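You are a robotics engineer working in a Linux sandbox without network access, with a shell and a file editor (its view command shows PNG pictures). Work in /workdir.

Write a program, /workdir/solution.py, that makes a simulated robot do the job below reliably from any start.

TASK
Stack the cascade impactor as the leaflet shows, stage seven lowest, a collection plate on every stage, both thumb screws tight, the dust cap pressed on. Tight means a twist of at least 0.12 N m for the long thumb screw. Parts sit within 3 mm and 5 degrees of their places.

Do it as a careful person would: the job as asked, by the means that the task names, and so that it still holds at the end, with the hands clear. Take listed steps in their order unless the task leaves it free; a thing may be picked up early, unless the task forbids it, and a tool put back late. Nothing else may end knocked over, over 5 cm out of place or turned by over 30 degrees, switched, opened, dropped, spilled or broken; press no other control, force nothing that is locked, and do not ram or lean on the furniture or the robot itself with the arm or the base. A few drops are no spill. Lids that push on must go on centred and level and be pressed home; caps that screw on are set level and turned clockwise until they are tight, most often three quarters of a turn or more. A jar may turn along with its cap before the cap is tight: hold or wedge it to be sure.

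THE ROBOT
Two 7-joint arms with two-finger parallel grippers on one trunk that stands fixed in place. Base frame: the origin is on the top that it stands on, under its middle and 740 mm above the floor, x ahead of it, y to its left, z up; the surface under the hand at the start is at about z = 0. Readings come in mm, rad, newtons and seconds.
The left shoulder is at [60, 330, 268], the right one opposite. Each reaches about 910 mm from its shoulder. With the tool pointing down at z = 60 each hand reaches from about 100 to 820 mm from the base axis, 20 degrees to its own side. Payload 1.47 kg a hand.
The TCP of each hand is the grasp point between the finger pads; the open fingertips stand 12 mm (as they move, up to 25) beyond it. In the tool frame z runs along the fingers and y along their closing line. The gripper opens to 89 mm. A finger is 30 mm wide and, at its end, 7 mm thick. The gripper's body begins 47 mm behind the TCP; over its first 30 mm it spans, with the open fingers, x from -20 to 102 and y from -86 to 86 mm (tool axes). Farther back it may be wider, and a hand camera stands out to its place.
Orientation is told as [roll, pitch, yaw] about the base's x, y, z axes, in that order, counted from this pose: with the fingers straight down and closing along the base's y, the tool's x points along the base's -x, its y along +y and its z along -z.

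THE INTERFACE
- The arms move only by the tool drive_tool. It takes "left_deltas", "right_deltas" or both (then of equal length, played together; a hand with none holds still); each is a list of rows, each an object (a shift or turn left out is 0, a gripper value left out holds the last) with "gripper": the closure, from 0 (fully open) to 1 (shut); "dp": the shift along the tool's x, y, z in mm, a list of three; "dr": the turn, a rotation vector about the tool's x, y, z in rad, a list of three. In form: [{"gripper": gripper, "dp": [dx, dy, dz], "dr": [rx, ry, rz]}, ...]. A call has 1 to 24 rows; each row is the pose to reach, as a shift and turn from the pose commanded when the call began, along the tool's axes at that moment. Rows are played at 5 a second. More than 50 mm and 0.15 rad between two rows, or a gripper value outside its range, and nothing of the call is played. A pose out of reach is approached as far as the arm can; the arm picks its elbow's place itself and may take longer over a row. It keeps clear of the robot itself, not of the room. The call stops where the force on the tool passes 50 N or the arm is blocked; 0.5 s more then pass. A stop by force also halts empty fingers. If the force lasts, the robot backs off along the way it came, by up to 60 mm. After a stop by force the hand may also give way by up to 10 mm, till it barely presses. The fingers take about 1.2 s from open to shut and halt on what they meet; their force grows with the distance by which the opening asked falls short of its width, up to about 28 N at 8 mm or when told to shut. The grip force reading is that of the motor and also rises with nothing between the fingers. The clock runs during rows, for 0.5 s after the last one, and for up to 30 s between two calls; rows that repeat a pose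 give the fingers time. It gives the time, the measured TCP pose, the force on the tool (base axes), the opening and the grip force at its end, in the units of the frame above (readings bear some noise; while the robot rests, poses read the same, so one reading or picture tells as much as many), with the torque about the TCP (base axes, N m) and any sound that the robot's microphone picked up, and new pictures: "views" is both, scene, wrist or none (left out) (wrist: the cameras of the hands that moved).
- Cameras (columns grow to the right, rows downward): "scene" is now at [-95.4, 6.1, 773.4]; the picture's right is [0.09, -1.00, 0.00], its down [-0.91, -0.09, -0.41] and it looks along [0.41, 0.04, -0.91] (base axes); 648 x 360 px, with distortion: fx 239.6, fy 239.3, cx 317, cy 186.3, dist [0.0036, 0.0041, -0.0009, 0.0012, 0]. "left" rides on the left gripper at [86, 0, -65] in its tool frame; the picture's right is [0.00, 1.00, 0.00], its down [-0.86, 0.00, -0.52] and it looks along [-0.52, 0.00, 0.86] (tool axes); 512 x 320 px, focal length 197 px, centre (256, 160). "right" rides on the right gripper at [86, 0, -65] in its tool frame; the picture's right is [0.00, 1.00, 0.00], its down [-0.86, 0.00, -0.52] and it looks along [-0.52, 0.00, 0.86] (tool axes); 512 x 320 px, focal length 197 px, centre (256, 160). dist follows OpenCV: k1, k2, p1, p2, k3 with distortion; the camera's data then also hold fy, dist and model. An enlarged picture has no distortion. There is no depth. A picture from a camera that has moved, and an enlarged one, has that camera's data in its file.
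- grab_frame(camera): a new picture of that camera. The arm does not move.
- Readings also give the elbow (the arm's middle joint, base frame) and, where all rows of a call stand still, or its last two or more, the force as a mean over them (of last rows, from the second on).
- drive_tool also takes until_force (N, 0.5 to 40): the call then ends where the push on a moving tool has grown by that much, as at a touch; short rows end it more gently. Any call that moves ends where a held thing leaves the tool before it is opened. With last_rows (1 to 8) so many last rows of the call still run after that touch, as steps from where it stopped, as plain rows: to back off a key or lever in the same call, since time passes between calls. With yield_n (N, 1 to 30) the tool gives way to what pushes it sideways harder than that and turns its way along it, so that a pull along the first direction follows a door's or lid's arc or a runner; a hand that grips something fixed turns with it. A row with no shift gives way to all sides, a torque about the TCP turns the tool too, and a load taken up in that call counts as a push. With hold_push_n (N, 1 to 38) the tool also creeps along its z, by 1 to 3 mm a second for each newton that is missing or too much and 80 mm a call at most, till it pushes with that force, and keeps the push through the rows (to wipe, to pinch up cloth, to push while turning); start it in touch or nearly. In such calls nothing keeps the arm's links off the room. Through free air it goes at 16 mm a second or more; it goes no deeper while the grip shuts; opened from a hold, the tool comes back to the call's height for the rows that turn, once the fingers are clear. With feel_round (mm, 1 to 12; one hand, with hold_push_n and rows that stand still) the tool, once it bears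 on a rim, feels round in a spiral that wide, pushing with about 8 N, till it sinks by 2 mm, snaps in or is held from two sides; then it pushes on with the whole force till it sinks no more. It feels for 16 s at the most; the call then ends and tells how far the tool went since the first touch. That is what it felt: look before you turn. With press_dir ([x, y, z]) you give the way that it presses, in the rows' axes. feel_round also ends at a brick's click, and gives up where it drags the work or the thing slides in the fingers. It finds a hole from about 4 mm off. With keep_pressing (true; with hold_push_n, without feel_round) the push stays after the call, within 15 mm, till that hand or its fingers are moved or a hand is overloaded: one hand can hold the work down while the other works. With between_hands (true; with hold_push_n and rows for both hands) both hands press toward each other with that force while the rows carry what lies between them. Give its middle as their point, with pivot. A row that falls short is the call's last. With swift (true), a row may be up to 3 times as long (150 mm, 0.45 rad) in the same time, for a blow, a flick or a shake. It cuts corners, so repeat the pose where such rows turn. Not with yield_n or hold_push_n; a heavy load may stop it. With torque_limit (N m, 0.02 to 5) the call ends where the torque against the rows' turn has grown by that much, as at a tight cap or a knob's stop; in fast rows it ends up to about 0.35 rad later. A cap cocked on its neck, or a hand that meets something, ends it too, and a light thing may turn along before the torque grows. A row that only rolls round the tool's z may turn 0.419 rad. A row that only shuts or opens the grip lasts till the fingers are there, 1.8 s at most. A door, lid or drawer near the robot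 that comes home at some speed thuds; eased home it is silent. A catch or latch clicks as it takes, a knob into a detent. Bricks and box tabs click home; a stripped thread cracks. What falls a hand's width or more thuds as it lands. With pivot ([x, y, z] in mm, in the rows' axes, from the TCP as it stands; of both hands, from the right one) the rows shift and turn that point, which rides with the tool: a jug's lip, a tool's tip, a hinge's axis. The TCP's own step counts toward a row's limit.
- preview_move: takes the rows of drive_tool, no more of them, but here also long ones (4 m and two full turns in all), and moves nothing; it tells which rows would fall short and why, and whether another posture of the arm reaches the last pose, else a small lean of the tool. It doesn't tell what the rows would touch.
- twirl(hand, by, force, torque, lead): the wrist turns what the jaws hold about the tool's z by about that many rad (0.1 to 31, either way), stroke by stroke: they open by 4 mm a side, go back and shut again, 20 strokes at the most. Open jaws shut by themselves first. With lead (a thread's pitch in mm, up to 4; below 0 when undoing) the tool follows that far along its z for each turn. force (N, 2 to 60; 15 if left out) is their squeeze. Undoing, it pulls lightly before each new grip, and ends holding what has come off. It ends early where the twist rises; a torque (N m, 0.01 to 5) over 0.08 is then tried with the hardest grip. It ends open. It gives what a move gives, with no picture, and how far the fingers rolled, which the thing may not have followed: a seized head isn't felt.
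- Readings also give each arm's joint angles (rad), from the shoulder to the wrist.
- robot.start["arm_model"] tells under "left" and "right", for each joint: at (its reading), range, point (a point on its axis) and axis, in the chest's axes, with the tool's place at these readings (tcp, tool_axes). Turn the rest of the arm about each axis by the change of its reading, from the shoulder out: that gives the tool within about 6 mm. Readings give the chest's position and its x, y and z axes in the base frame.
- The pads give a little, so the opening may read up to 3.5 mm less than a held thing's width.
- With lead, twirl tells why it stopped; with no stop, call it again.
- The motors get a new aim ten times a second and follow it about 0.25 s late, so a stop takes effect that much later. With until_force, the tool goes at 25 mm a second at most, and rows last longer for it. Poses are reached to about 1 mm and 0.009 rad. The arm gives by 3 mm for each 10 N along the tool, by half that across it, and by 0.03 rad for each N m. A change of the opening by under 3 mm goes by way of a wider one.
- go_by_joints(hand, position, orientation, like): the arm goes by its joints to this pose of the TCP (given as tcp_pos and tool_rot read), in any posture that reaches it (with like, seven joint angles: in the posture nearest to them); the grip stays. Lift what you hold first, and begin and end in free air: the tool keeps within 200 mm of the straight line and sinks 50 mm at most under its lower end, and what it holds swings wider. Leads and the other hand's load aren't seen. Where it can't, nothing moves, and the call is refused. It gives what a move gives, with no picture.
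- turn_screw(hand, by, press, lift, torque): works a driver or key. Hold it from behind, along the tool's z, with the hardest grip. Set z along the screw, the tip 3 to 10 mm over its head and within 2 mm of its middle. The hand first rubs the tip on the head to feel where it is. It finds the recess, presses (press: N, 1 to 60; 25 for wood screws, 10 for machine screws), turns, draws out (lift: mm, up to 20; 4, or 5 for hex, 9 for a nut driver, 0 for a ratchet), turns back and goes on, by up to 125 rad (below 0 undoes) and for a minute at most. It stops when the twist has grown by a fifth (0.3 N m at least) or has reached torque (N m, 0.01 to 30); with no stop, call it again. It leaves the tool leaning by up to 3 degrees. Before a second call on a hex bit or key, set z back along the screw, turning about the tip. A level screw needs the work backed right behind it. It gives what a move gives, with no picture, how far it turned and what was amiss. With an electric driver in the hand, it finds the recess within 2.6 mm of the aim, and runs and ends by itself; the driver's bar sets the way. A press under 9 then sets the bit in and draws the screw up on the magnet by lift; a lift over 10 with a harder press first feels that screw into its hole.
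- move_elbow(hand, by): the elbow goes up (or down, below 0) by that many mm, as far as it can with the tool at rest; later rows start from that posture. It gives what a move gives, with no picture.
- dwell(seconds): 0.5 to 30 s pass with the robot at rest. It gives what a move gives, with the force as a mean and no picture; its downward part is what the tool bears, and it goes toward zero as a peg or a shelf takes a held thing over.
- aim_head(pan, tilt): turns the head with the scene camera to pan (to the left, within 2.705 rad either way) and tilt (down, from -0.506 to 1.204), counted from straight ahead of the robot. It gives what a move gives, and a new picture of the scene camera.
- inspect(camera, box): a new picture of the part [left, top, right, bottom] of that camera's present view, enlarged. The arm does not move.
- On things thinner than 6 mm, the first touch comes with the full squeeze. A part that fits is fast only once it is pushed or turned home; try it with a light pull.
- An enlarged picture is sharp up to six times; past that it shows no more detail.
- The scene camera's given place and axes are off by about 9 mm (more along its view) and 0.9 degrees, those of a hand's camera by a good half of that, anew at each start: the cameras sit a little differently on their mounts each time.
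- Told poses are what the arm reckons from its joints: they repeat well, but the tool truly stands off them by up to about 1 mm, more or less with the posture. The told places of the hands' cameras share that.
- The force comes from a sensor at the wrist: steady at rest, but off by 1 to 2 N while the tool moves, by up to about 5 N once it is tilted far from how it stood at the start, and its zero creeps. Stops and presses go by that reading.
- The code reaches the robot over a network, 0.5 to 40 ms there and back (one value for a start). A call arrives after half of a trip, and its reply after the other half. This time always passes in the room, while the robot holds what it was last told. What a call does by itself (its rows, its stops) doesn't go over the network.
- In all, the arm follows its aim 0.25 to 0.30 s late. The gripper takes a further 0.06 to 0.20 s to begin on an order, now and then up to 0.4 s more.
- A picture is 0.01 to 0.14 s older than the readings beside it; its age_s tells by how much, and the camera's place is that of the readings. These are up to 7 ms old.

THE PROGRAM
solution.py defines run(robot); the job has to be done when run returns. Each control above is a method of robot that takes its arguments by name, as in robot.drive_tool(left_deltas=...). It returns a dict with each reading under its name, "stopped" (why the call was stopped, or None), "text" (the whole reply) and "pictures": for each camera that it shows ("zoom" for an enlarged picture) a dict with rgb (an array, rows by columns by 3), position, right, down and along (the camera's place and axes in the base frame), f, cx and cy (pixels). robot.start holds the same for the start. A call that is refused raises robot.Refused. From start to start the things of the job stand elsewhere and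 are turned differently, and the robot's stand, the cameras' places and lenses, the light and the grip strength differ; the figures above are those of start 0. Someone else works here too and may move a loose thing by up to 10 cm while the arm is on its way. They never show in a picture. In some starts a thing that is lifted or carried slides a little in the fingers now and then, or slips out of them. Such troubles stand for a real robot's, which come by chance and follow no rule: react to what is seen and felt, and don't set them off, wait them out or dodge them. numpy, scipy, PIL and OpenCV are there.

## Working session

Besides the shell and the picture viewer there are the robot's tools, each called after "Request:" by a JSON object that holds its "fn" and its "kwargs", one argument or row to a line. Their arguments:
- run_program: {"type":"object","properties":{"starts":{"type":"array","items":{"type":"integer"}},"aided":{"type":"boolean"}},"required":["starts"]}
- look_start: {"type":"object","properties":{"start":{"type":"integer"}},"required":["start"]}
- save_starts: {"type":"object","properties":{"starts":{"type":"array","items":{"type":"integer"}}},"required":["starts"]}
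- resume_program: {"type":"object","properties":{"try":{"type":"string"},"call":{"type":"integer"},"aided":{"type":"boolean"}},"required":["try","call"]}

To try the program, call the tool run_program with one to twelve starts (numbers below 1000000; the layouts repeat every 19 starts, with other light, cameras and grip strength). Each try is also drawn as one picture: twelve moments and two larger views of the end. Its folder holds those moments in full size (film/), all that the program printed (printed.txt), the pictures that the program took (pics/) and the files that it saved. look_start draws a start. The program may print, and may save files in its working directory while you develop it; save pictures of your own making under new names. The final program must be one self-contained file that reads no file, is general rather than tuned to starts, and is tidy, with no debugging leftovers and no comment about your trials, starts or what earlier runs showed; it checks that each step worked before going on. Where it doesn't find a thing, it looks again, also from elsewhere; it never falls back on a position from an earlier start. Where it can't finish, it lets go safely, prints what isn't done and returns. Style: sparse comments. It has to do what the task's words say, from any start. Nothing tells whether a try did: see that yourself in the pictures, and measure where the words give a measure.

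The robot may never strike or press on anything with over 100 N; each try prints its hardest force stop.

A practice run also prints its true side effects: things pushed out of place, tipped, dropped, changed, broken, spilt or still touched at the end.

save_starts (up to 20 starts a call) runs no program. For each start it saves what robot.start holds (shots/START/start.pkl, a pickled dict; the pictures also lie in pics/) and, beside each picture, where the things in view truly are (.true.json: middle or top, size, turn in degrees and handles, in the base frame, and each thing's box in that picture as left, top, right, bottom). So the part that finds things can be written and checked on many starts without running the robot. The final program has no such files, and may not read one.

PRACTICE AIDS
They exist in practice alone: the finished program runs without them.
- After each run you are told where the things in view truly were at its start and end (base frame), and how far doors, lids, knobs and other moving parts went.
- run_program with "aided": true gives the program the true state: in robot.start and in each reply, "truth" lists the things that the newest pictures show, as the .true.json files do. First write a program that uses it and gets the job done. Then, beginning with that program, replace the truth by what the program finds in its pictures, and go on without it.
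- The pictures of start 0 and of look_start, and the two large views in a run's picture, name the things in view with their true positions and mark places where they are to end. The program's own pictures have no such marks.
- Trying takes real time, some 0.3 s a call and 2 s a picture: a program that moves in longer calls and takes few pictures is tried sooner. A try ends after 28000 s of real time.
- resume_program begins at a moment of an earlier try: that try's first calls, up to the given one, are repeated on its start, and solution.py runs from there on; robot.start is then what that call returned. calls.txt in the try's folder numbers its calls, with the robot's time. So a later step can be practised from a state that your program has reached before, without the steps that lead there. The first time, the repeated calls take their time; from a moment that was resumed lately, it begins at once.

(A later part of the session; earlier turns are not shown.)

```bash
cd /workdir; cat src/h_job.py
```

```text
# ---------------------------------------------------------------- the job

STACKED = ['filter'] + [name for colour in STAGE_ORDER for name in (f'{colour} stage', 'plate')] + ['cone']
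TIGHT = 0.18
BASE_SHIFT = 43.0
YOKE_TOP = SEAT_HEIGHT + len(STAGE_ORDER) * STAGE_PITCH + CONE_SHOULDER + YOKE.height
SCREW_START, SCREW_HOME, CAP_DEPTH = 71.0, 65.3, 11.0
SCREW_SIDES = (1, -1)


def kind_of(name):
    return {'filter': FILTER, 'plate': PLATE, 'cone': CONE}.get(name, STAGE)


def limited(vector, length):
    return unit(vector) * min(norm(vector), length)


class Job(Recovery):
    @property
    def base(self):
        return self.find('base')[0]

    def stacked(self, kind):
        return [thing for thing in self.stack if thing.kind is kind]

    def seat(self):
        """The middle of the shoulder on which the next stage rests."""
        stages = self.stacked(STAGE)
        return stages[-1].at + STAGE_PITCH * UP if stages else self.base.at + SEAT_HEIGHT * UP

    def locate(self, arm, outline, at, yaw=0.0, slack=8, sweep=0.0, depth=1.5):
        """The place and turn of an outline on the stack, whose height is known."""
        view = arm.close_up(at + outline[:, 0] @ turn(2, yaw).T, slack + 3)
        found, axes, score = view.fit(outline, at, turn(2, yaw), slack, depth, (0, 0, sweep))
        DEBUG('locate', at, found - at, round(yaw_of(axes) - wrap(yaw), 3), score)
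        if score < 0.18:
            raise Trouble('the stack is not as it should be')
        return found, yaw_of(axes)

    def locate_seat(self, arm):
        at = self.locate(arm, spigot(0), self.seat(), slack=8 if self.stack else 25)[0]
        if not self.stacked(STAGE):
            self.base.at[:2], self.base.rough = at[:2], False
        return at

    def locate_base(self, arm):
        self.locate_seat(arm)
        self.base.yaw = self.locate(arm, FOOTPRINT, self.base.at, self.base.yaw, 3, 0.45)[1]

    def place_stack(self, at, yaw):
        """Notes where the base stands, with all that is on it."""
        for thing in [self.base] + self.stack:
            thing.at, thing.yaw = np.r_[at[:2], thing.at[2]], yaw
        for side, screw in zip(SCREW_SIDES, self.stacked(SCREW)):
            screw.at[:2] = self.post(side)[:2]

    def locate_posts(self, arm):
        self.place_stack(*self.locate(arm, FOOTPRINT, self.base.at, self.base.yaw, 12, 0.25))

    def fetch(self, name, kind, goal, yaws=lambda: YAWS, lift=HOVER):
        """Brings a part over its place, handing it on by way of the table where one grasp cannot do it."""
        for _ in range(3):
            placers = self.placers(kind, goal(), yaws(), lift)
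            arm = next((arm for arm in self.arms if arm.load), None) or self.pick(name, placers)
            extra = min([cost for (taker, lean), cost in placers.items()
                         if taker is arm and abs(lean - arm.load.lean) < 0.1], default=np.inf)
            direct = kind is SCREW or extra <= RELAY_COST + 2 * arm.load.thing.relayed
            for _ in range(4 * int(direct)):
                way = self.plan_release([arm], arm.load, goal(), yaws(), lift)
                if way and self.approach(way):
                    DEBUG('over', arm.hand, round(arm.load.lean, 2), 'cost %.2f' % way.cost, way.postures[0])
                    return arm, yaw_of(way.axes)
            self.set_aside(arm, self.placers(kind, goal(), yaws(), lift) if direct else placers)
        raise Trouble(f'the {name} could not be brought to its place')

    def site_cost(self, at):
        """How hard it is to work on a stack at this place."""
        base, here = self.base, self.base.at
        base.at = at
        ways = [self.plan_release(self.arms, ideal_load(STAGE, 0), at + z * UP, YAWS[::2]) for z in (34, 90, 125, 160)]
        ways += [self.plan_grasp(Thing(SCREW, self.post(side) + SCREW_HOME * UP), self.arms) for side in (1, -1)]
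        base.at = here
        return np.mean([min(way.cost, 3) if way else 3 for way in ways])

    def reach_post(self, lag):
        """Brings a hand over one of the base's posts, by preference the one that lags more."""
        def planner():
            ways = [(self.plan_grasp(Thing(POST, self.post(side)), self.arms, lean), norm(lag(side)) / 5)
                    for side in (1, -1) for lean in (0.0, -0.2, 0.25, -0.4)]
            return min(ways, key=lambda entry: entry[0].cost - entry[1] if entry[0] else np.inf)[0]

        way = self.reach(planner, POST.width + FINGER_GAP)
        self.scan(way.arm.picture(), False)
        self.locate_base(way.arm)
        return way, min((1, -1), key=lambda side: apart(self.post(side), way.tcp))

    def drag_post(self, way, side, by):
        arm = way.arm
        if not self.grasp(arm, Thing(POST, self.post(side)), way.axes):
            return self.failed_ways.append(way)
        self.base.at, self.base.relayed = self.base.at + 0.7 * self.drag(arm, POST, by, 25), True
        self.locate_base(arm)

    def ease_base(self):
        """Walks the base a little way off an arm's column, where it stands too near to be worked on."""
        nearest = min(apart(self.post(side), shoulder(hand)) for side in (-1, 0, 1) for hand in SIDE)
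        if self.base.relayed or nearest > 150:
            return
        self.base.rough = False
        way, side = self.reach_post(lambda side: np.zeros(3))
        here, yaw, blocks = self.base.at.copy(), self.base.yaw, self.blocks(self.base)
        rim = rectangle(85, 45, 5)[:, 0] @ turn(2, yaw).T
        sites = [at for at in here + BASE_SHIFT * heading(YAWS) if block_distance(at + rim, blocks).min() > 8]
        site = min([here] + sites, key=self.site_cost)

        def lag(end):
            return site + end * POST_SPAN * heading(self.base.yaw + wrap(yaw - self.base.yaw, np.pi)) - self.post(end)

        DEBUG('ease', here, site - here, way.arm.hand, way.cost, way.axes[2, 0])
        for _ in range(6):
            by = limited(lag(side), np.clip(BASE_SHIFT / 2 + norm(lag(side)) - norm(lag(-side)), 0, BASE_SHIFT))
            if norm(by) < 6:
                return
            self.drag_post(way, side, by)
            if max(norm(lag(1)), norm(lag(-1))) < 9:
                return
            way, side = self.reach_post(lag)

    def prepare(self):
        if self.cells is None:
            self.survey()
        for arm in self.arms:
            with suppress(Blocked):
                if not arm.calibrated:
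                    self.calibrate(arm)
        with suppress(Blocked):
            self.ease_base()

    def make_way(self):
        """Moves parts off that the growing stack would hem in."""
        for level, name in enumerate(STACKED + ['yoke', 'cap']):
            things = [t for t in self.named(name) if apart(t.at, self.base.at) < 150 and not t.relayed]
            if not things or name == 'plate' or level <= len(self.stack):
                continue
            thing, fixtures = things[0], self.fixtures
            height = SEAT_HEIGHT + level * STAGE_PITCH / 2 if name in STACKED else YOKE_TOP + 20
            self.fixtures = fixtures + [block(self.base.at, height, 31)]
            if thing.kind is CAP:
                self.fixtures.append(block(self.base.at, height, 3, (74, 16), self.base.yaw))
            later = [self.plan_grasp(thing, self.arms, lean) for lean in (0.0, -0.2)]
            self.fixtures = fixtures
            now = self.plan_grasp(thing, self.arms)
            hemmed_in = now and all(not way or way.cost > now.cost + 1.3 for way in later)
            if hemmed_in and len(self.free_spots(thing.kind, [now.arm])) > 2:
                DEBUG('make way', name, now.cost, [way and way.cost for way in later])
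                placers = self.placers(thing.kind, self.base.at + 160 * UP, YAWS, HOVER)
                self.set_aside(self.pick(name, {}), placers)

    def stack_part(self, name):
        kind = kind_of(name)
        if kind is STAGE:
            self.make_way()
        inlay = kind in (PLATE, FILTER)
        rest = LUG_HEIGHT * UP * inlay
        arm, yaw = self.fetch(name, kind, lambda: self.seat() + rest)
        for _ in range(4):
            self.check_load(arm)
            self.look_past_load(arm)
            goal = self.locate_seat(arm) + rest
            # the play of each joint is used to keep the stack plumb
            plumb = limited((self.base.at - goal) * [0.7, 0.7, 0], 0 if inlay else 0.45)
            gap = self.lower(arm, goal + plumb, yaw, 5 if inlay else 8)
            DEBUG('placed', name, 'gap', gap, arm.read('force'), arm.pose[0] + arm.pose[1] @ arm.load.at - goal, 'drift', (goal - self.base.at)[:2])
            if gap > (2.2 if inlay else 3):
                arm.shift((HOVER - gap) * UP, step=15)
                continue
            thing = self.let_go(arm)
            at = self.locate(arm, kind.outline, goal)[0]
            if apart(at, goal) < 1.7:
                thing.at = np.r_[at[:2], (self.seat() + rest)[2]]
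                return self.stack.append(thing)
            thing.at = at + 2 * UP
            if not self.take(arm, thing, arm.aim[1]):
                break
        raise Trouble(f'the {name} does not go into its seat')

    def look_past_load(self, arm):
        """Where the load hides what is below it, shifts the hand along its closing line to the freer side."""
        if arm.load.thing.kind is YOKE or arm.load.lean > 0.1:
            tcp, axes = arm.aim
            places = tcp + np.outer([85, -85, 60, -60], axes[:, 1])
            q, reached = follow(arm.hand, np.array([arm.joints] * 4), places, axes)
            costs = np.where(reached, crowding(self.space(arm).clearance(q)), np.inf) + awkwardness(q) + [0, 0, 1, 1]
            if costs.min() < np.inf:
                arm.move(places[costs.argmin()])

    def fit_yoke(self):
        base, cone = self.base, self.stacked(CONE)[0]
        arm, yaw = self.fetch('yoke', YOKE, lambda: cone.at + CONE_SHOULDER * UP, lambda: base.yaw + YAWS[::12])
        for _ in range(4):
            self.look_past_load(arm)
            self.check_load(arm)
            goal = self.locate(arm, CONE.outline, cone.at)[0] + CONE_SHOULDER * UP
            self.locate_posts(arm)
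            cone.at[:2] = goal[:2]
            yaw += wrap(base.yaw - yaw, np.pi)
            gap = self.lower(arm, goal, yaw, 33)
            DEBUG('placed yoke gap', gap, arm.read('force'), arm.pose[0] + arm.pose[1] @ arm.load.at - goal, 'drift', (goal - base.at)[:2])
            if gap < 5:
                yoke = self.let_go(arm)
                yoke.at = cone.at + CONE_SHOULDER * UP
                yoke.yaw = self.locate(arm, YOKE.outline, yoke.at, base.yaw, 3, 0.12)[1]
                return self.stack.append(yoke)
            arm.shift((HOVER - gap) * UP, step=8)
        raise Trouble('the yoke does not go over the tube')

    def post(self, side):
        return self.base.at + side * POST_SPAN * heading(self.base.yaw)

    def hole(self, side):
        yoke = self.stacked(YOKE)[0]
        return yoke.at + side * POST_SPAN * heading(yoke.yaw) + YOKE.height * UP

    def enter_yoke(self, arm, side, yaw):
        """Threads the held screw through the yoke, which would tip unfelt if the tip missed the hole."""
        def see_yoke(at, axes, slack):
            view = arm.close_up(at + YOKE.outline[:, 0] @ axes.T)
            return view.fit(YOKE.outline, at, axes, slack, 0, (0, 0.12, 0.12))[:2]

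        yoke = self.stacked(YOKE)[0]
        for nudge in (0, 0, 0.7, -0.7, 1.4, -1.4):
            self.check_load(arm)
            arm.move(*arm.load.tool_pose(self.hole(side) + (24 + 16 * min(arm.load.lean, 0)) * UP, yaw), step=10)
            at, axes = see_yoke(yoke.at, turn(2, yoke.yaw), 5)
            yoke.at[:2], yoke.yaw = at[:2], yaw_of(axes)
            view = arm.close_up(self.hole(side) + np.outer([0, 55], UP), 12)
            self.check_tip(arm, view, 4)
            hole, _, score = view.fit(YOKE_HOLE, self.hole(side), np.eye(3), 5, pivot=np.zeros(3))
            DEBUG('hole', hole, score, hole - self.hole(side), axes[2, 0])
            if score < 0.2:
                continue
            aim = hole + nudge * heading(yaw)
            arm.move(*arm.load.tool_pose(aim + 2.5 * UP, yaw), step=5)
            arm.settle(arm.load.at, aim, 0.2)
            if arm.shift(-6.5 * UP, step=0.8, until_force=3):
                tipped = side * (axes - see_yoke(at, axes, 0.5)[1])[2, 0]
                DEBUG('tipped', tipped * 100)
                if tipped < 0.045 and arm.shift(-25 * UP, step=2, until_force=3):
                    return aim
            arm.move(arm.load.tool_pose(aim + 30 * UP, yaw)[0], step=3)
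        raise Trouble('the screw does not go through the yoke')

    def insert_screw(self, side):
        arm, yaw = self.fetch('screw', SCREW, lambda: self.post(side) + SCREW_HOME * UP, lift=170)
        hole = self.enter_yoke(arm, side, yaw)
        post = hole * [1, 1, 0] + limited((self.post(side) - hole) * [1, 1, 0], 2)
        for aim in post + np.vstack([np.zeros(3), 2.5 * heading(YAWS[::6]), 5 * heading(YAWS[1::3])]):
            tip = aim + (POST_HEIGHT + 4) * UP
            axes = spin(np.cross(UP, unit(hole - tip))) @ arm.load.tool_pose(tip, yaw)[1]
            arm.move(tip - axes @ arm.load.at, axes, step=4, until_force=4)
            if arm.height_over(tip) < 3:
                arm.shift(-14 * UP, step=1, until_force=4)
            DEBUG('post', arm.height_over(post), arm.read('force'), (self.post(side) - hole)[:2])
            if abs(arm.height_over(post) - SCREW_START + 0.5) < 2.6:
                self.stack.append(Thing(SCREW, np.r_[hole[:2], SCREW_START]))
                return self.let_go(arm, 80)
            arm.shift(max(-arm.height_over(tip), 3) * UP, step=3)
        arm.move(*arm.load.tool_pose(hole + 30 * UP, yaw), step=4)
        raise Trouble('the screw does not find its post')

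    def screw_at(self, side):
        return self.stacked(SCREW)[SCREW_SIDES.index(side)]

    def see_knob(self, arm, screw):
        """Corrects a screw's place if its knob shows clearly, and gives the TCP for a grip on it."""
        view = arm.close_up(screw.at + SCREW.outline[:, 0], SCREW.border)
        at, _, score = view.fit(SCREW.outline, screw.at, np.eye(3), 10, 6)
        DEBUG('knob', arm.hand, at, at - screw.at, score, (at - self.base.at)[:2] - POST_SPAN * heading(self.base.yaw)[:2] * np.sign((at - self.base.at) @ heading(self.base.yaw)))
        if score > 0.25:
            screw.at = at
        return grasp_pose(SCREW, screw.at, DOWN)

    def reach_knob(self, screw):
        """Puts open fingers round a knob; gives the arm and the angles between which its hand can roll."""
        inward = heading(bearing(self.base.at - screw.at))
        # from over the yoke the camera would not see the post
        poses = [(tcp, axes, 0.6 * (axes[:, 0] @ inward > 0.4)) for tcp, axes, _ in grasp_poses(screw, 0.0)]
        way = self.reach(partial(self.plan, self.arms, poses, fingers_for(SCREW), 80, screw), SCREW.width + FINGER_GAP)
        arm = way.arm
        with suppress(Trouble):
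            self.locate_posts(arm)
        tcp = self.see_knob(arm, screw)
        if not (arm.move(tcp + 20 * UP, step=15) and arm.move(tcp, step=4, until_force=5)):
            arm.shift(HOVER * UP, step=15)
            raise Trouble('the knob is not where it should be')
        angles, sign = np.linspace(-2.8, 2.8, 57), joint_signs(arm.hand)[6]
        clear = self.space(arm, screw).clearance(np.c_[np.tile(arm.joints[:6], (57, 1)), sign * angles]) > 3
        now = np.argmin(np.abs(angles - sign * arm.joints[6]))
        ends = []
        for onward in (-1, 1):
            free = angles[now::onward][np.logical_and.accumulate(clear[now::onward])]
            playable = (end for end in free[::-4] if arm.can_play(arm.roll_rows(end + 0.1 * onward)))
            ends.append(next(playable, angles[now]))
        DEBUG('roll range', ends)
        if ends[1] - ends[0] < 1:
            self.failed_ways.append(way)
            raise Trouble('no room to turn the knob')
        return arm, *ends

    def wind_back(self, arm, screw, angle):
        """Rolls the open hand back for a new stroke, and gives the TCP for a grip on the knob."""
        arm.roll(angle, SCREW.width + FINGER_GAP)
        return self.see_knob(arm, screw)

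    def run_down(self, side):
        """Spins a screw in with long, light strokes until it is nearly home."""
        screw = self.screw_at(side)
        arm, first, last = self.reach_knob(screw)
        for _ in np.arange(0, 70, last - first):
            tcp = self.wind_back(arm, screw, first)
            plumb = (self.post(side) - screw.at) * [1, 1, 0]
            if screw.at[2] > SCREW_START - 1 and norm(plumb) > 4.5:
                # the thread takes only while the screw stands plumb
                arm.move(tcp)
                arm.grip(SCREW.width - 3)
                arm.shift(plumb, step=1, until_force=5)
            else:
                # a hand that went along with the knob would walk the stack away
                arm.move(tcp + limited(plumb, 4))
            stroke = min(last - first, (screw.at[2] - SCREW_HOME - 0.3) / THREAD_PITCH * 2 * np.pi)
            free = stroke > 0 and arm.roll(first + stroke, SCREW.width - 3, torque_limit=0.08)
            screw.at[2] -= free * stroke / (2 * np.pi) * THREAD_PITCH
            if not free or stroke < last - first:
                break
        else:
            raise Trouble('the thread does not take')
        DEBUG('run down to', screw.at[2])
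        arm.grip(SCREW.width + FINGER_GAP)
        arm.shift(80 * UP, step=15)

    def tighten(self, side):
        screw = self.screw_at(side)
        arm, first, last = self.reach_knob(screw)
        turned, tight = 0, False
        while turned < 45 and not tight:
            tcp = self.wind_back(arm, screw, first + 0.3)
            arm.move(tcp)
            arm.settle(np.zeros(3), tcp, 0.5)
            tight = arm.twirl(last - first - 0.5, TIGHT if turned < 20 else 0.8 * TIGHT)
            turned += last - first - 0.5
        arm.grip(SCREW.width + FINGER_GAP)
        arm.shift(50 * UP, step=15)
        screw.at[2] = SCREW_HOME
        proud = self.touch_top(arm, screw.at + SCREW.height * UP)
        screw.at[2] += np.clip(proud, 0, SCREW_START - SCREW_HOME)
        DEBUG('tight', tight, turned, 'proud', proud)
        arm.shift(70 * UP, step=15)
        if not tight or proud > 2.5:
            raise Trouble('the screw is not tight')

    def touch_top(self, arm, top):
        """Touches a part with the shut fingers, and tells how much higher it is than it should be."""
        tcp = top + fingertip(4) * UP
        arm.grip(4)
        if arm.move(tcp + 25 * UP, step=15) and arm.move(tcp + 7 * UP, step=5, until_force=3):
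            arm.shift(-12 * UP, step=0.8, until_force=3)
        return arm.pose[0][2] - tcp[2]

    def put_cap(self):
        cone = self.stacked(CONE)[0]
        arm, yaw = self.fetch('cap', CAP, lambda: cone.at + (CONE.height - CAP_DEPTH) * UP)
        for _ in range(4):
            self.check_load(arm)
            self.look_past_load(arm)
            goal = self.locate(arm, TUBE_TOP, cone.at + CONE.height * UP, depth=0)[0] - CAP_DEPTH * UP
            gap = self.lower(arm, goal, yaw, CAP_DEPTH + 3)
            DEBUG('cap', gap, arm.read('force'))
            if gap < CAP_DEPTH / 2:
                cap = self.let_go(arm)
                cap.at = goal
                return self.stack.append(cap)
            arm.shift((HOVER - gap) * UP, step=15)
        raise Trouble('the cap does not go over the tube')

    def press_cap(self):
        cap = self.stacked(CAP)[0]
        arm = self.reach(lambda: self.plan_grasp(cap, self.arms), 50).arm
        top = self.locate(arm, CAP.outline, cap.at, depth=0)[0] + CAP.height * UP
        if self.touch_top(arm, top) < CAP_DEPTH / 2:
            arm.drive([{}] * 10, hold_push_n=22)
        proud, push = arm.pose[0][2] - fingertip(4) - top[2], arm.read('force')[2]
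        DEBUG('pressed', proud, arm.read('force'))
        arm.shift(HOVER * UP, step=15)
        if abs(proud) > 3 or push < 15:
            raise Trouble('the cap is not home')

    def review_stack(self, name):
        """Looks whether the stack is still in its place, and whether the next part has come to lie on it."""
        arms = [arm for arm in self.arms if arm.calibrated and not arm.load]
        if not arms:
            return
        base, cones = self.base, self.stacked(CONE)
        crown, top = (TUBE_TOP, cones[0].at + CONE.height * UP) if cones else (spigot(0), self.seat())
        poses = [(top + 150 * UP, down(yaw, lean), -lean) for yaw in YAWS for lean in (0, -0.2)]
        arm = self.reach(lambda: self.plan(arms, poses, hand_spheres(60), 0), 60).arm
        whole = np.vstack([crown + np.outer([1, 0, 0], top[2] * UP), FOOTPRINT])
        view = arm.picture()
        fits = [view.fit(whole, base.at + by, turn(2, base.yaw), 16, 0, (0, 0, 0.5))
                for by in grid(*[np.arange(-105, 106, 30)] * 2, [0])]
        unmoved = view.fit(whole, base.at, turn(2, base.yaw), 6, 0, (0, 0, 0.25))
        for at, axes, _ in [unmoved] + sorted(fits, key=lambda fit: -fit[2])[:2]:
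            at = at + top[2] * UP
            seen, _, score = arm.close_up(at + crown[:, 0]).fit(crown, at, np.eye(3), 6, 1.5)
            DEBUG('review', top, seen, base.yaw, yaw_of(axes), score)
            if score > 0.33:
                if apart(seen, top) > 3 or abs(wrap(yaw_of(axes) - base.yaw)) > 0.04:
                    self.place_stack(seen, yaw_of(axes))
                break
        self.scan(view, False)
        if name in STACKED:
            kind = kind_of(name)
            at = self.seat() + 3 * UP
            seen = examine(arm.close_up(at + kind.outline[:, 0], 25), kind, at, 20, 2)
            DEBUG('on top', seen and (seen.name, seen.at, seen.score))
            if seen and seen.name == name and seen.score > 0.3:
                seen.relayed = True
                self.things.append(seen)

    def free_hands(self, keep=None):
        """Lifts the hands clear, and puts down what they still hold."""
        for arm in self.arms:
            arm.aim = arm.pose
            if arm.load and arm.call('dwell', seconds=1.5) and not arm.holds():
                if arm.load.thing.kind in SECTIONS:
                    self.fallen, self.fell_at = arm.load.thing, arm.pose[0] * [1, 1, 0]
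                arm.load = None
                self.doubt(arm.pose[0])
            if not arm.load and arm.opening < 30:
                arm.grip(min(arm.read('grip_width') + FINGER_GAP, FULL_OPENING))
            for _ in range(5):
                if self.space(arm).clearance(arm.joints)[0] < 10 and arm.pose[0][2] < 400 or arm.pose[0][2] < 130:
                    arm.shift(45 * UP, step=5)
        for arm in self.arms:
            if arm.load and arm.load.thing is self.fallen:
                self.put_fallen_down(arm)
            elif arm.load and arm.load.thing.kind is not keep:
                self.set_aside(arm, {})

    def attempt(self, name, step):
        done, self.failed_ways = len(self.stack), []
        for trial in range(6):
            try:
                if trial:
                    self.free_hands(keep=SCREW)
                    with suppress(Blocked):
                        self.review_stack(name)
                if self.fallen and (trial < 3 or not self.named(self.fallen.name)):
                    self.recover()
                self.fallen = None
                return len(self.stack) > done or step()
            except Trouble as trouble:
                print(f'{name}: {trouble}')
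                DEBUG('TROUBLE', name, trouble)
        raise Trouble('gave up after six attempts')

    def give_up(self):
        try:
            self.free_hands()
        except Trouble:
            for arm in self.arms:
                if arm.load:
                    arm.load = None
                    arm.shift(-arm.pose[0][2] * UP, step=5, until_force=3)
                    arm.grip(FULL_OPENING)
                    arm.shift(HOVER * UP)

    def steps(self):
        steps = [('survey', self.prepare)] + [(name, partial(self.stack_part, name)) for name in STACKED]
        steps.append(('yoke', self.fit_yoke))
        for side in SCREW_SIDES:
            steps += [('screw', partial(self.insert_screw, side)), ('screwing in', partial(self.run_down, side))]
        steps += [('tightening', partial(self.tighten, side)) for side in reversed(SCREW_SIDES)]
        return steps + [('cap', self.put_cap), ('pressing the cap', self.press_cap)]


def run(robot):
    job = Job(robot)
    steps = job.steps()
    try:
        while steps:
            job.attempt(*steps[0])
            del steps[0]
            DEBUG(_state(job))
        print('The impactor is assembled.')
    except Trouble as trouble:
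        print(f"Stopped: {trouble}. Not done: {', '.join(name for name, _ in steps)}.")
        job.give_up()
```

```bash
cd /workdir; cat src/b_parts.py; cat src/d_arm.py
```

```text
# ---------------------------------------------------------------- the parts
# An outline is an array of edge points, each with its place, its direction and the way that it faces.

def ring(radius, z, at=0.0, outward=False):
    out = heading(np.linspace(0, 2 * np.pi, int(2.5 * radius) + 16, endpoint=False) + radius)
    return np.stack([radius * out + [at, 0, z], np.cross(UP, out), out if outward else 0 * out + UP], 1)


def line(a, b, facing=UP, pitch=3.0):
    points = np.linspace(a, b, int(norm(np.subtract(b, a)) / pitch) + 3)[1:-1]
    return np.stack([points, 0 * points + unit(np.subtract(b, a)), 0 * points + facing], 1)


def rectangle(a, b, z, outward=False, pitch=3.0):
    corners = np.array([[a, b, z], [-a, b, z], [-a, -b, z], [a, -b, z], [a, b, z]], float)
    return np.vstack([line(p, q, np.cross(unit(q - p), UP) if outward else UP, pitch)
                      for p, q in zip(corners, corners[1:])])


def spigot(z):
    return np.vstack([ring(27.9, z), ring(21.1, z + 4), ring(23, z + 4), ring(24, z + 3.3), ring(20.2, z + 3.3)])


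class Kind:
    def __init__(self, name, width, height, bite, outline, length=None, border=4):
        self.name, self.width, self.height, self.length = name, width, height, length or width
        self.bite = bite  # height of the fingertips over the part's foot
        self.size = max(width, height)
        self.border = border  # round the part in a close-up; a fluted knob looks round only from afar
        self.outline = np.vstack(outline)

    @property
    def waist(self):
        """The height of the middle of a turned part's widest band."""
        r, z = SECTIONS[self].T
        return z[r == r.max()].mean()

    def spheres(self, up):
        if self is SCREW:
            tip = waist_height(self, up) * UP - self.waist * up
            return beads(tip + 4 * up, tip + SHANK * up, 4, 12)
        if self is YOKE:
            return np.c_[grid(np.linspace(-68, 68, 7), [-10, 0, 10], [6]), np.full(21, 6)]
        rim = (self.width / 2 - 5) * heading(np.arange(8) * np.pi / 4)
        return np.c_[np.vstack([rim, np.zeros(3)]) + 5 * UP, np.full(9, 5)]


SEAT_HEIGHT, STAGE_PITCH, LUG_HEIGHT, CONE_SHOULDER = 34.0, 18.0, 2.0, 32.0
POST_SPAN, POST_HEIGHT, SHANK, STAND_FLOOR, STAND_HEIGHT = 60.0, 75.0, 143.0, 8.0, 60.0
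THREAD_PITCH = 1.0
STAGE_ORDER = ['black', 'purple', 'blue', 'green', 'yellow', 'orange', 'red']
HUES = {'red': 0, 'orange': 24, 'yellow': 48, 'green': 138, 'blue': 218, 'purple': 272}

POSTS = np.vstack([ring(r, z, s * POST_SPAN) for s in (1, -1) for r, z in ((8.9, 75), (5.9, 75), (3.15, 72))])
BASE = Kind('base', 90, 75, 16, [spigot(SEAT_HEIGHT), POSTS, rectangle(85, 45, 12, pitch=5)], 170)
STAGE = Kind('stage', 56, 22, 3.5, [spigot(STAGE_PITCH), ring(28, 0.6, outward=True)])
PLATE = Kind('plate', 39, 10, 3.5, [ring(19.6, 10), ring(17.2, 10), ring(19.4, 0.5, outward=True)])
FILTER = Kind('filter', 39, 10, 3.5, [ring(19.6, 10), ring(19.4, 0.5, outward=True)])
CONE = Kind('cone', 56, 62, 3.5, [ring(27.9, 18), ring(15, 32), ring(8.9, 60.8), ring(8, 62), ring(5.4, 62),
                                  ring(28, 0.6, outward=True)])
YOKE = Kind('yoke', 32, 11, 2.5, [rectangle(74, 16, 11), rectangle(74, 16, 0, True), ring(9.8, 11),
                                  ring(3.8, 11, POST_SPAN), ring(3.8, 11, -POST_SPAN)], 148)
SCREW = Kind('screw', 24, 155, 143.5, [ring(11.1, 155), ring(11.8, SHANK + 0.6, outward=True)], border=35)
CAP = Kind('cap', 24, 15.4, 4, [ring(10.4, 15.4), ring(11.9, 14), ring(11.9, 0.3, outward=True)])
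POST = Kind('post', 18, POST_HEIGHT, 20, [ring(8.9, POST_HEIGHT)])
ROD = Kind('shank', 5, 12, 1.5, [rectangle(55, 2.4, 7)], 110)
FOOTPRINT = np.vstack([POSTS, rectangle(85, 45, 12)])
TUBE_TOP = np.vstack([ring(8.9, -1.2), ring(8, 0), ring(5.4, 0)])
YOKE_HOLE = np.vstack([ring(3.8, 0), ring(3.8, -YOKE.height, outward=True) * [[1], [1], [-1]]])
SCREW_TIP = np.vstack([line((0, s * r, a), (0, s * r, b), (-1, 0, 0), 2)
                       for s in (1, -1) for r, a, b in ((3, 0, 14), (2.4, 18, 40))]
                      + [ring(3, 0, outward=True), ring(2.4, 14, outward=True)] * 2)

# (radius, height) round the sections of the turned parts: up the outside and back through the inside
SECTIONS = {kind: np.array(section, float) for kind, section in {
    STAGE: [(28, 0), (28, 18), (24, 18), (23.8, 22), (20.4, 22), (20.2, 18), (0, 18), (0, 14), (24.8, 14), (24.8, 0)],
    CONE: [(28, 0), (28, 18), (15, 32), (9, 32), (9, 62), (5.4, 62), (0, 14), (24.8, 14), (24.8, 0)],
    PLATE: [(19.5, 0), (19.5, 10), (17.2, 10), (17.2, 3), (0, 3), (0, 0)],
    FILTER: [(19.5, 0), (19.5, 10), (0, 10), (0, 0)],
    CAP: [(11.9, 0), (11.9, 14), (10.4, 15.4), (0, 15.4), (0, 11), (9.3, 11), (9.3, 0)],
    SCREW: [(2.6, 0), (2.6, SHANK), (11.7, SHANK), (11.7, 155), (0, 155), (0, 0)],
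}.items()}


def waist_height(kind, up):
    """How high a turned part's waist is when it rests on the table with its axis pointing this way."""
    r, z = SECTIONS[kind].T
    return np.max(r * norm(up[:2]) + (kind.waist - z) * up[2])


class Thing:
    """A part on the table, by the middle of its foot."""

    def __init__(self, kind, at, yaw=0.0, colour=None, score=0.0):
        self.kind, self.at, self.yaw, self.colour, self.score = kind, np.array(at, float), yaw, colour, score
        self.rough = self.relayed = False
        self.filter_votes = {FILTER: 1, PLATE: -1}.get(kind, 0)

    @property
    def name(self):
        return f'{self.colour} {self.kind.name}' if self.colour else self.kind.name

    def blocks(self):
        at, kind = self.at, self.kind
        grown = 8.0 if self.rough and kind.height > 70 else 0.0
        if kind is BASE:
            posts = [block(at + s * POST_SPAN * heading(self.yaw), POST_HEIGHT, 9 + grown) for s in (1, -1)]
            return posts + [block(at, 12, grown, (85, 45), self.yaw), block(at, SEAT_HEIGHT + 4, 28 + grown),
                            block(at, 27, 4 + grown, (0, 46), self.yaw)]
        if kind is YOKE:
            return [block(at, at[2] + kind.height, grown, (74, 16), self.yaw)]
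        if kind is CONE:
            return [block(at, at[2] + top, radius) for top, radius in ((19, 28), (26, 22), (32, 15), (62, 9))]
        return [block(at, at[2] + kind.height, kind.width / 2 + grown)]

    def resembles(self, other):
        return self.name == other.name or {self.kind, other.kind} == {PLATE, FILTER}

    def outranks(self, earlier):
        """Whether this sighting is to be believed over an earlier one at the same place."""
        if self.resembles(earlier):
            return earlier.rough or not self.rough
        weight, earlier_weight = (t.score * t.kind.length * (0.6 if t.rough else 1) for t in (self, earlier))
        return weight > earlier_weight


def overlap(a, b, margin=-8.0):
    small, large = sorted((a, b), key=lambda thing: thing.kind.length)
    return block_distance(small.at * [1, 1, 0] - 20 * UP, large.blocks()) < small.kind.width / 2 + margin


# ---------------------------------------------------------------- driving an arm

class Arm:
    def __init__(self, robot, hand, readings):
        self.robot, self.hand, self.readings = robot, hand, readings
        self.aim = self.pose
        self.opening = FULL_OPENING
        self.mount = np.zeros(6)
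        self.calibrated = False
        self.camera_offsets = []
        self.lens = View.of(readings['pictures'][hand])
        self.load = None

    @property
    def pose(self):
        axes = Rotation.from_euler('xyz', self.read('tool_rot')).as_matrix() @ DOWN
        return self.read('tcp_pos'), axes

    @property
    def joints(self):
        return self.read('joint angles')

    def read(self, name):
        return np.array(self.readings[f'{self.hand}_{name}'], float)

    def call(self, control, **arguments):
        try:
            reply = getattr(self.robot, control)(**arguments)
        except self.robot.Refused as refusal:
            raise Blocked(f'{control} refused: {refusal}')
        self.readings.update(reply)
        if self.load and control != 'dwell' and 'left the tool' in str(reply.get('stopped')):
            self.aim = self.pose
            raise Dropped(f'the {self.load.thing.name} has slipped out')
        return reply

    def spheres(self):
        if self.load is None:
            return hand_spheres(self.opening)
        return np.vstack([hand_spheres(self.load.thing.kind.width), self.load.spheres()])

    def jump(self, q):
        """A straight joint move; tells whether the arm kept to it."""
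        for stop in pieces(self.hand, self.joints, q):
            tcp, axes = tool_pose(self.hand, stop)
            reply = self.call('go_by_joints', hand=self.hand, position=tcp.tolist(), like=stop.tolist(),
                              orientation=Rotation.from_matrix(axes @ DOWN).as_euler('xyz').tolist())
            self.aim = tcp, axes
            if reply['stopped'] or norm(self.pose[0] - tcp) > 8:
                self.aim = self.pose
                raise Trouble(f"the {self.hand} arm was stopped: {reply['stopped']}")
            if np.abs(self.joints - stop).max() > 0.45:
                DEBUG('DEVIATED', self.hand, stop, self.joints)
                return False
        return True

    def rows(self, tcp, axes, step):
        origin, frame = self.aim
        shift, twist = (tcp - origin) @ frame, rotvec(frame.T @ axes)
        count = int(max(norm(shift) / step, norm(twist) / 0.14)) + 1
        return [{'dp': (shift * k / count).tolist(), 'dr': (twist * k / count).tolist()} for k in range(1, count + 1)]

    def can_play(self, rows):
        return 'fall short' not in self.call('preview_move', **{f'{self.hand}_deltas': rows})['text']

    def reaches(self, tcp, axes):
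        return self.can_play(self.rows(tcp, axes, 40)[-24:])

    def drive(self, rows, **options):
        origin, frame = self.aim
        reply = self.call('drive_tool', **{f'{self.hand}_deltas': rows}, **options)
        shift, twist = frame @ rows[-1].get('dp', np.zeros(3)), np.array(rows[-1].get('dr', np.zeros(3)))
        self.aim = origin + shift, frame @ spin(twist)
        if {'hold_push_n', 'yield_n'} & set(options) or 'out of reach' in reply['text']:
            self.aim = self.pose
        elif reply['stopped']:
            share = (self.pose[0] - origin) @ shift / max(shift @ shift, 1e-6)
            self.aim = origin + shift * share, frame @ spin(twist * share)
        return reply

    def move(self, tcp, axes=None, step=30, **options):
        """A straight move of the tool; tells whether it got there."""
        axes = self.aim[1] if axes is None else axes
        while True:
            rows = self.rows(tcp, axes, step)
            reply = self.drive(rows[:24], **options)
            if reply['stopped'] or 'out of reach' in reply['text']:
                return False
            if len(rows) <= 24:
                return True

    def shift(self, by, **options):
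        return self.move(self.aim[0] + by, **options)

    def grip(self, opening):
        if opening != self.opening:
            self.opening = opening
            self.drive([{'gripper': float(np.clip(1 - opening / FULL_OPENING, 0, 1))}] * 2)
        return float(self.read('grip_width'))

    def holds(self):
        return self.read('grip_width') > self.load.thing.kind.width / 2

    def roll_rows(self, goal):
        """Rows that bring the last joint to an angle, counted clockwise."""
        angle = goal - joint_signs(self.hand)[6] * self.joints[6]
        return [{'dr': [0, 0, turned]} for turned in np.linspace(0, angle, int(abs(angle) / 0.41) + 2)[1:]]

    def roll(self, goal, opening, **options):
        """Sets the fingers and turns about the tool's axis; tells whether the turn was completed."""
        rows = self.roll_rows(goal)
        if opening != self.opening:
            self.opening = opening
            rows.insert(0, {'gripper': 1 - opening / FULL_OPENING})
        tcp = self.aim[0]
        if self.drive(rows, **options)['stopped']:
            self.aim = tcp, self.pose[1]
            return False
        return True

    def twirl(self, angle, torque):
        """Turns a knob on; tells whether the twist rose to the torque."""
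        reply = self.call('twirl', hand=self.hand, by=angle, lead=THREAD_PITCH, torque=torque)
        self.aim, self.opening = self.pose, float(self.read('grip_width'))
        return 'torque asked' in str(reply['stopped'])

    def settle(self, point, goal, tolerance=0.3, level=False):
        """Corrects the aim until a point of the tool frame stands over the goal, or at it."""
        for attempt in range(10):
            tcp, axes = self.pose
            error = (goal - tcp - axes @ point) * [1, 1, level]
            if norm(error) < tolerance + 0.03 * attempt or norm(error) > 5:
                break
            self.shift(0.7 * error)

    def on_load(self, points):
        """Where points of the held part are."""
        tcp, axes = self.pose
        return tcp + (self.load.at + points @ self.load.axes.T) @ axes.T

    def height_over(self, goal):
        return (self.on_load(np.zeros(3)) - goal)[2]

    def mounted(self, view, mount=None):
        mount = self.mount if mount is None else mount
        return View(view.position + view.axes @ mount[:3], view.axes @ spin(mount[3:]), view.f, view.centre, view.rgb)

    def camera(self, tcp, axes):
        """The view that the hand's camera would have from a pose."""
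        lens = self.lens
        return self.mounted(View(tcp + axes @ CAMERA_PLACE, axes @ CAMERA_AXES, lens.f, lens.centre, lens.rgb))

    def picture(self, box=None):
        if box is None:
            told = View.of(self.call('grab_frame', camera=self.hand)['pictures'][self.hand])
        else:
            told = View.of(self.call('inspect', camera=self.hand, box=box)['pictures']['zoom'])
        axes = told.axes @ CAMERA_AXES.T
        self.camera_offsets.append(told.position - axes @ CAMERA_PLACE - self.pose[0])
        told.position = told.position - np.median(self.camera_offsets, 0)
        view = self.mounted(told)
        view.told, view.tool = told, (told.position - axes @ CAMERA_PLACE, axes)
        return view

    def close_up(self, points, margin=10.0):
        camera = self.camera(*self.pose)
        uv = camera.pixels(np.reshape(points, (-1, 1, 3)) + margin * grid([-1, 1], [-1, 1], [0])).reshape(-1, 2)
        size = camera.size * np.clip((np.ptp(uv, axis=0) / camera.size).max(), 1 / 6, 1)
        corner = np.clip((uv.min(0) + uv.max(0) - size) / 2, 0, camera.size - size)
        view = self.picture(np.r_[corner, corner + size].round().astype(int).tolist())
        view.close = True
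        return view


class Load:
    """A held part, by the foot and axes with which it is to stand, in the tool frame; up is its own axis in those."""

    def __init__(self, thing, tool, at, axes, up=UP):
        self.thing, self.at, self.axes, self.up = thing, (at - tool[0]) @ tool[1], tool[1].T @ axes, up

    @property
    def lean(self):
        return np.arcsin(self.axes[0, 2])

    def spheres(self):
        body = self.thing.kind.spheres(self.up)
        return np.c_[self.at + body[:, :3] @ self.axes.T, body[:, 3]]

    def tool_pose(self, at, yaw):
        """Where the tool has to be for the part to stand level at a place."""
        axes = turn(2, yaw) @ self.axes.T
        return at - axes @ self.at, axes
```

```bash
cd /workdir; ls runs | tail -15; ls runs/045*253* runs/045*247* | head -40; cat runs/045*253*/printed.txt; echo; cat runs/045*247*/printed.txt; tail -30 runs/045*247*/calls.txt
```

```text
042_start241
043_start241
044_start241
045_start247
045_start248
045_start249
045_start250
045_start251
045_start252
045_start253
045_start254
045_start255
045_start260
045_start261
045_start263
runs/045_start247:
calls.txt
film
film.png
pics
printed.txt
solution.py

runs/045_start253:
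calls.txt
film
film.png
pics
printed.txt
solution.py
filter: the filter has slipped out
cone: the cone has slipped out
cone: the fallen cone could not be taken up
cone: no hand gets there
cone: no hand gets there
cone: no hand gets there
cone: no hand gets there
Stopped: gave up after six attempts. Not done: cone, yoke, screw, screwing in, screw, screwing in, tightening, tightening, cap, pressing the cap.

blue stage: the blue stage has slipped out
blue stage: the blue stage has slipped out
blue stage: the blue stage has slipped out
plate: the plate is nowhere to be seen
plate: the fallen plate could not be taken up
plate: the fallen plate could not be taken up
plate: the fallen plate could not be taken up
plate: the fallen plate could not be taken up
plate: the right arm was stopped: stopped (right hand): the force on the tool passed its limit at 50 N (the readings are from after the stop); the commanded pose is now the measured one
Stopped: gave up after six attempts. Not done: plate, cone, yoke, screw, screwing in, screw, screwing in, tightening, tightening, cap, pressing the cap.
945 1472.1 s go_by_joints
946 1473.1 s go_by_joints
947 1473.1 s inspect
948 1475.7 s go_by_joints
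949 1475.8 s inspect
950 1480.4 s go_by_joints
951 1480.4 s inspect
952 1487.3 s go_by_joints
953 1487.3 s inspect
954 1490.1 s go_by_joints
955 1490.1 s inspect
956 1494.5 s go_by_joints
957 1494.5 s inspect
958 1502.3 s go_by_joints
959 1503.7 s go_by_joints
960 1505.2 s go_by_joints
961 1508.2 s go_by_joints
962 1509.6 s go_by_joints
963 1512.5 s go_by_joints
964 1512.6 s inspect
965 1513.6 s go_by_joints
966 1517.6 s go_by_joints
967 1517.6 s inspect
968 1518.7 s go_by_joints
969 1521.1 s go_by_joints
970 1521.1 s inspect
971 1528.1 s go_by_joints
972 1530.1 s go_by_joints
973 1532.0 s go_by_joints
974 1533.4 s go_by_joints
```

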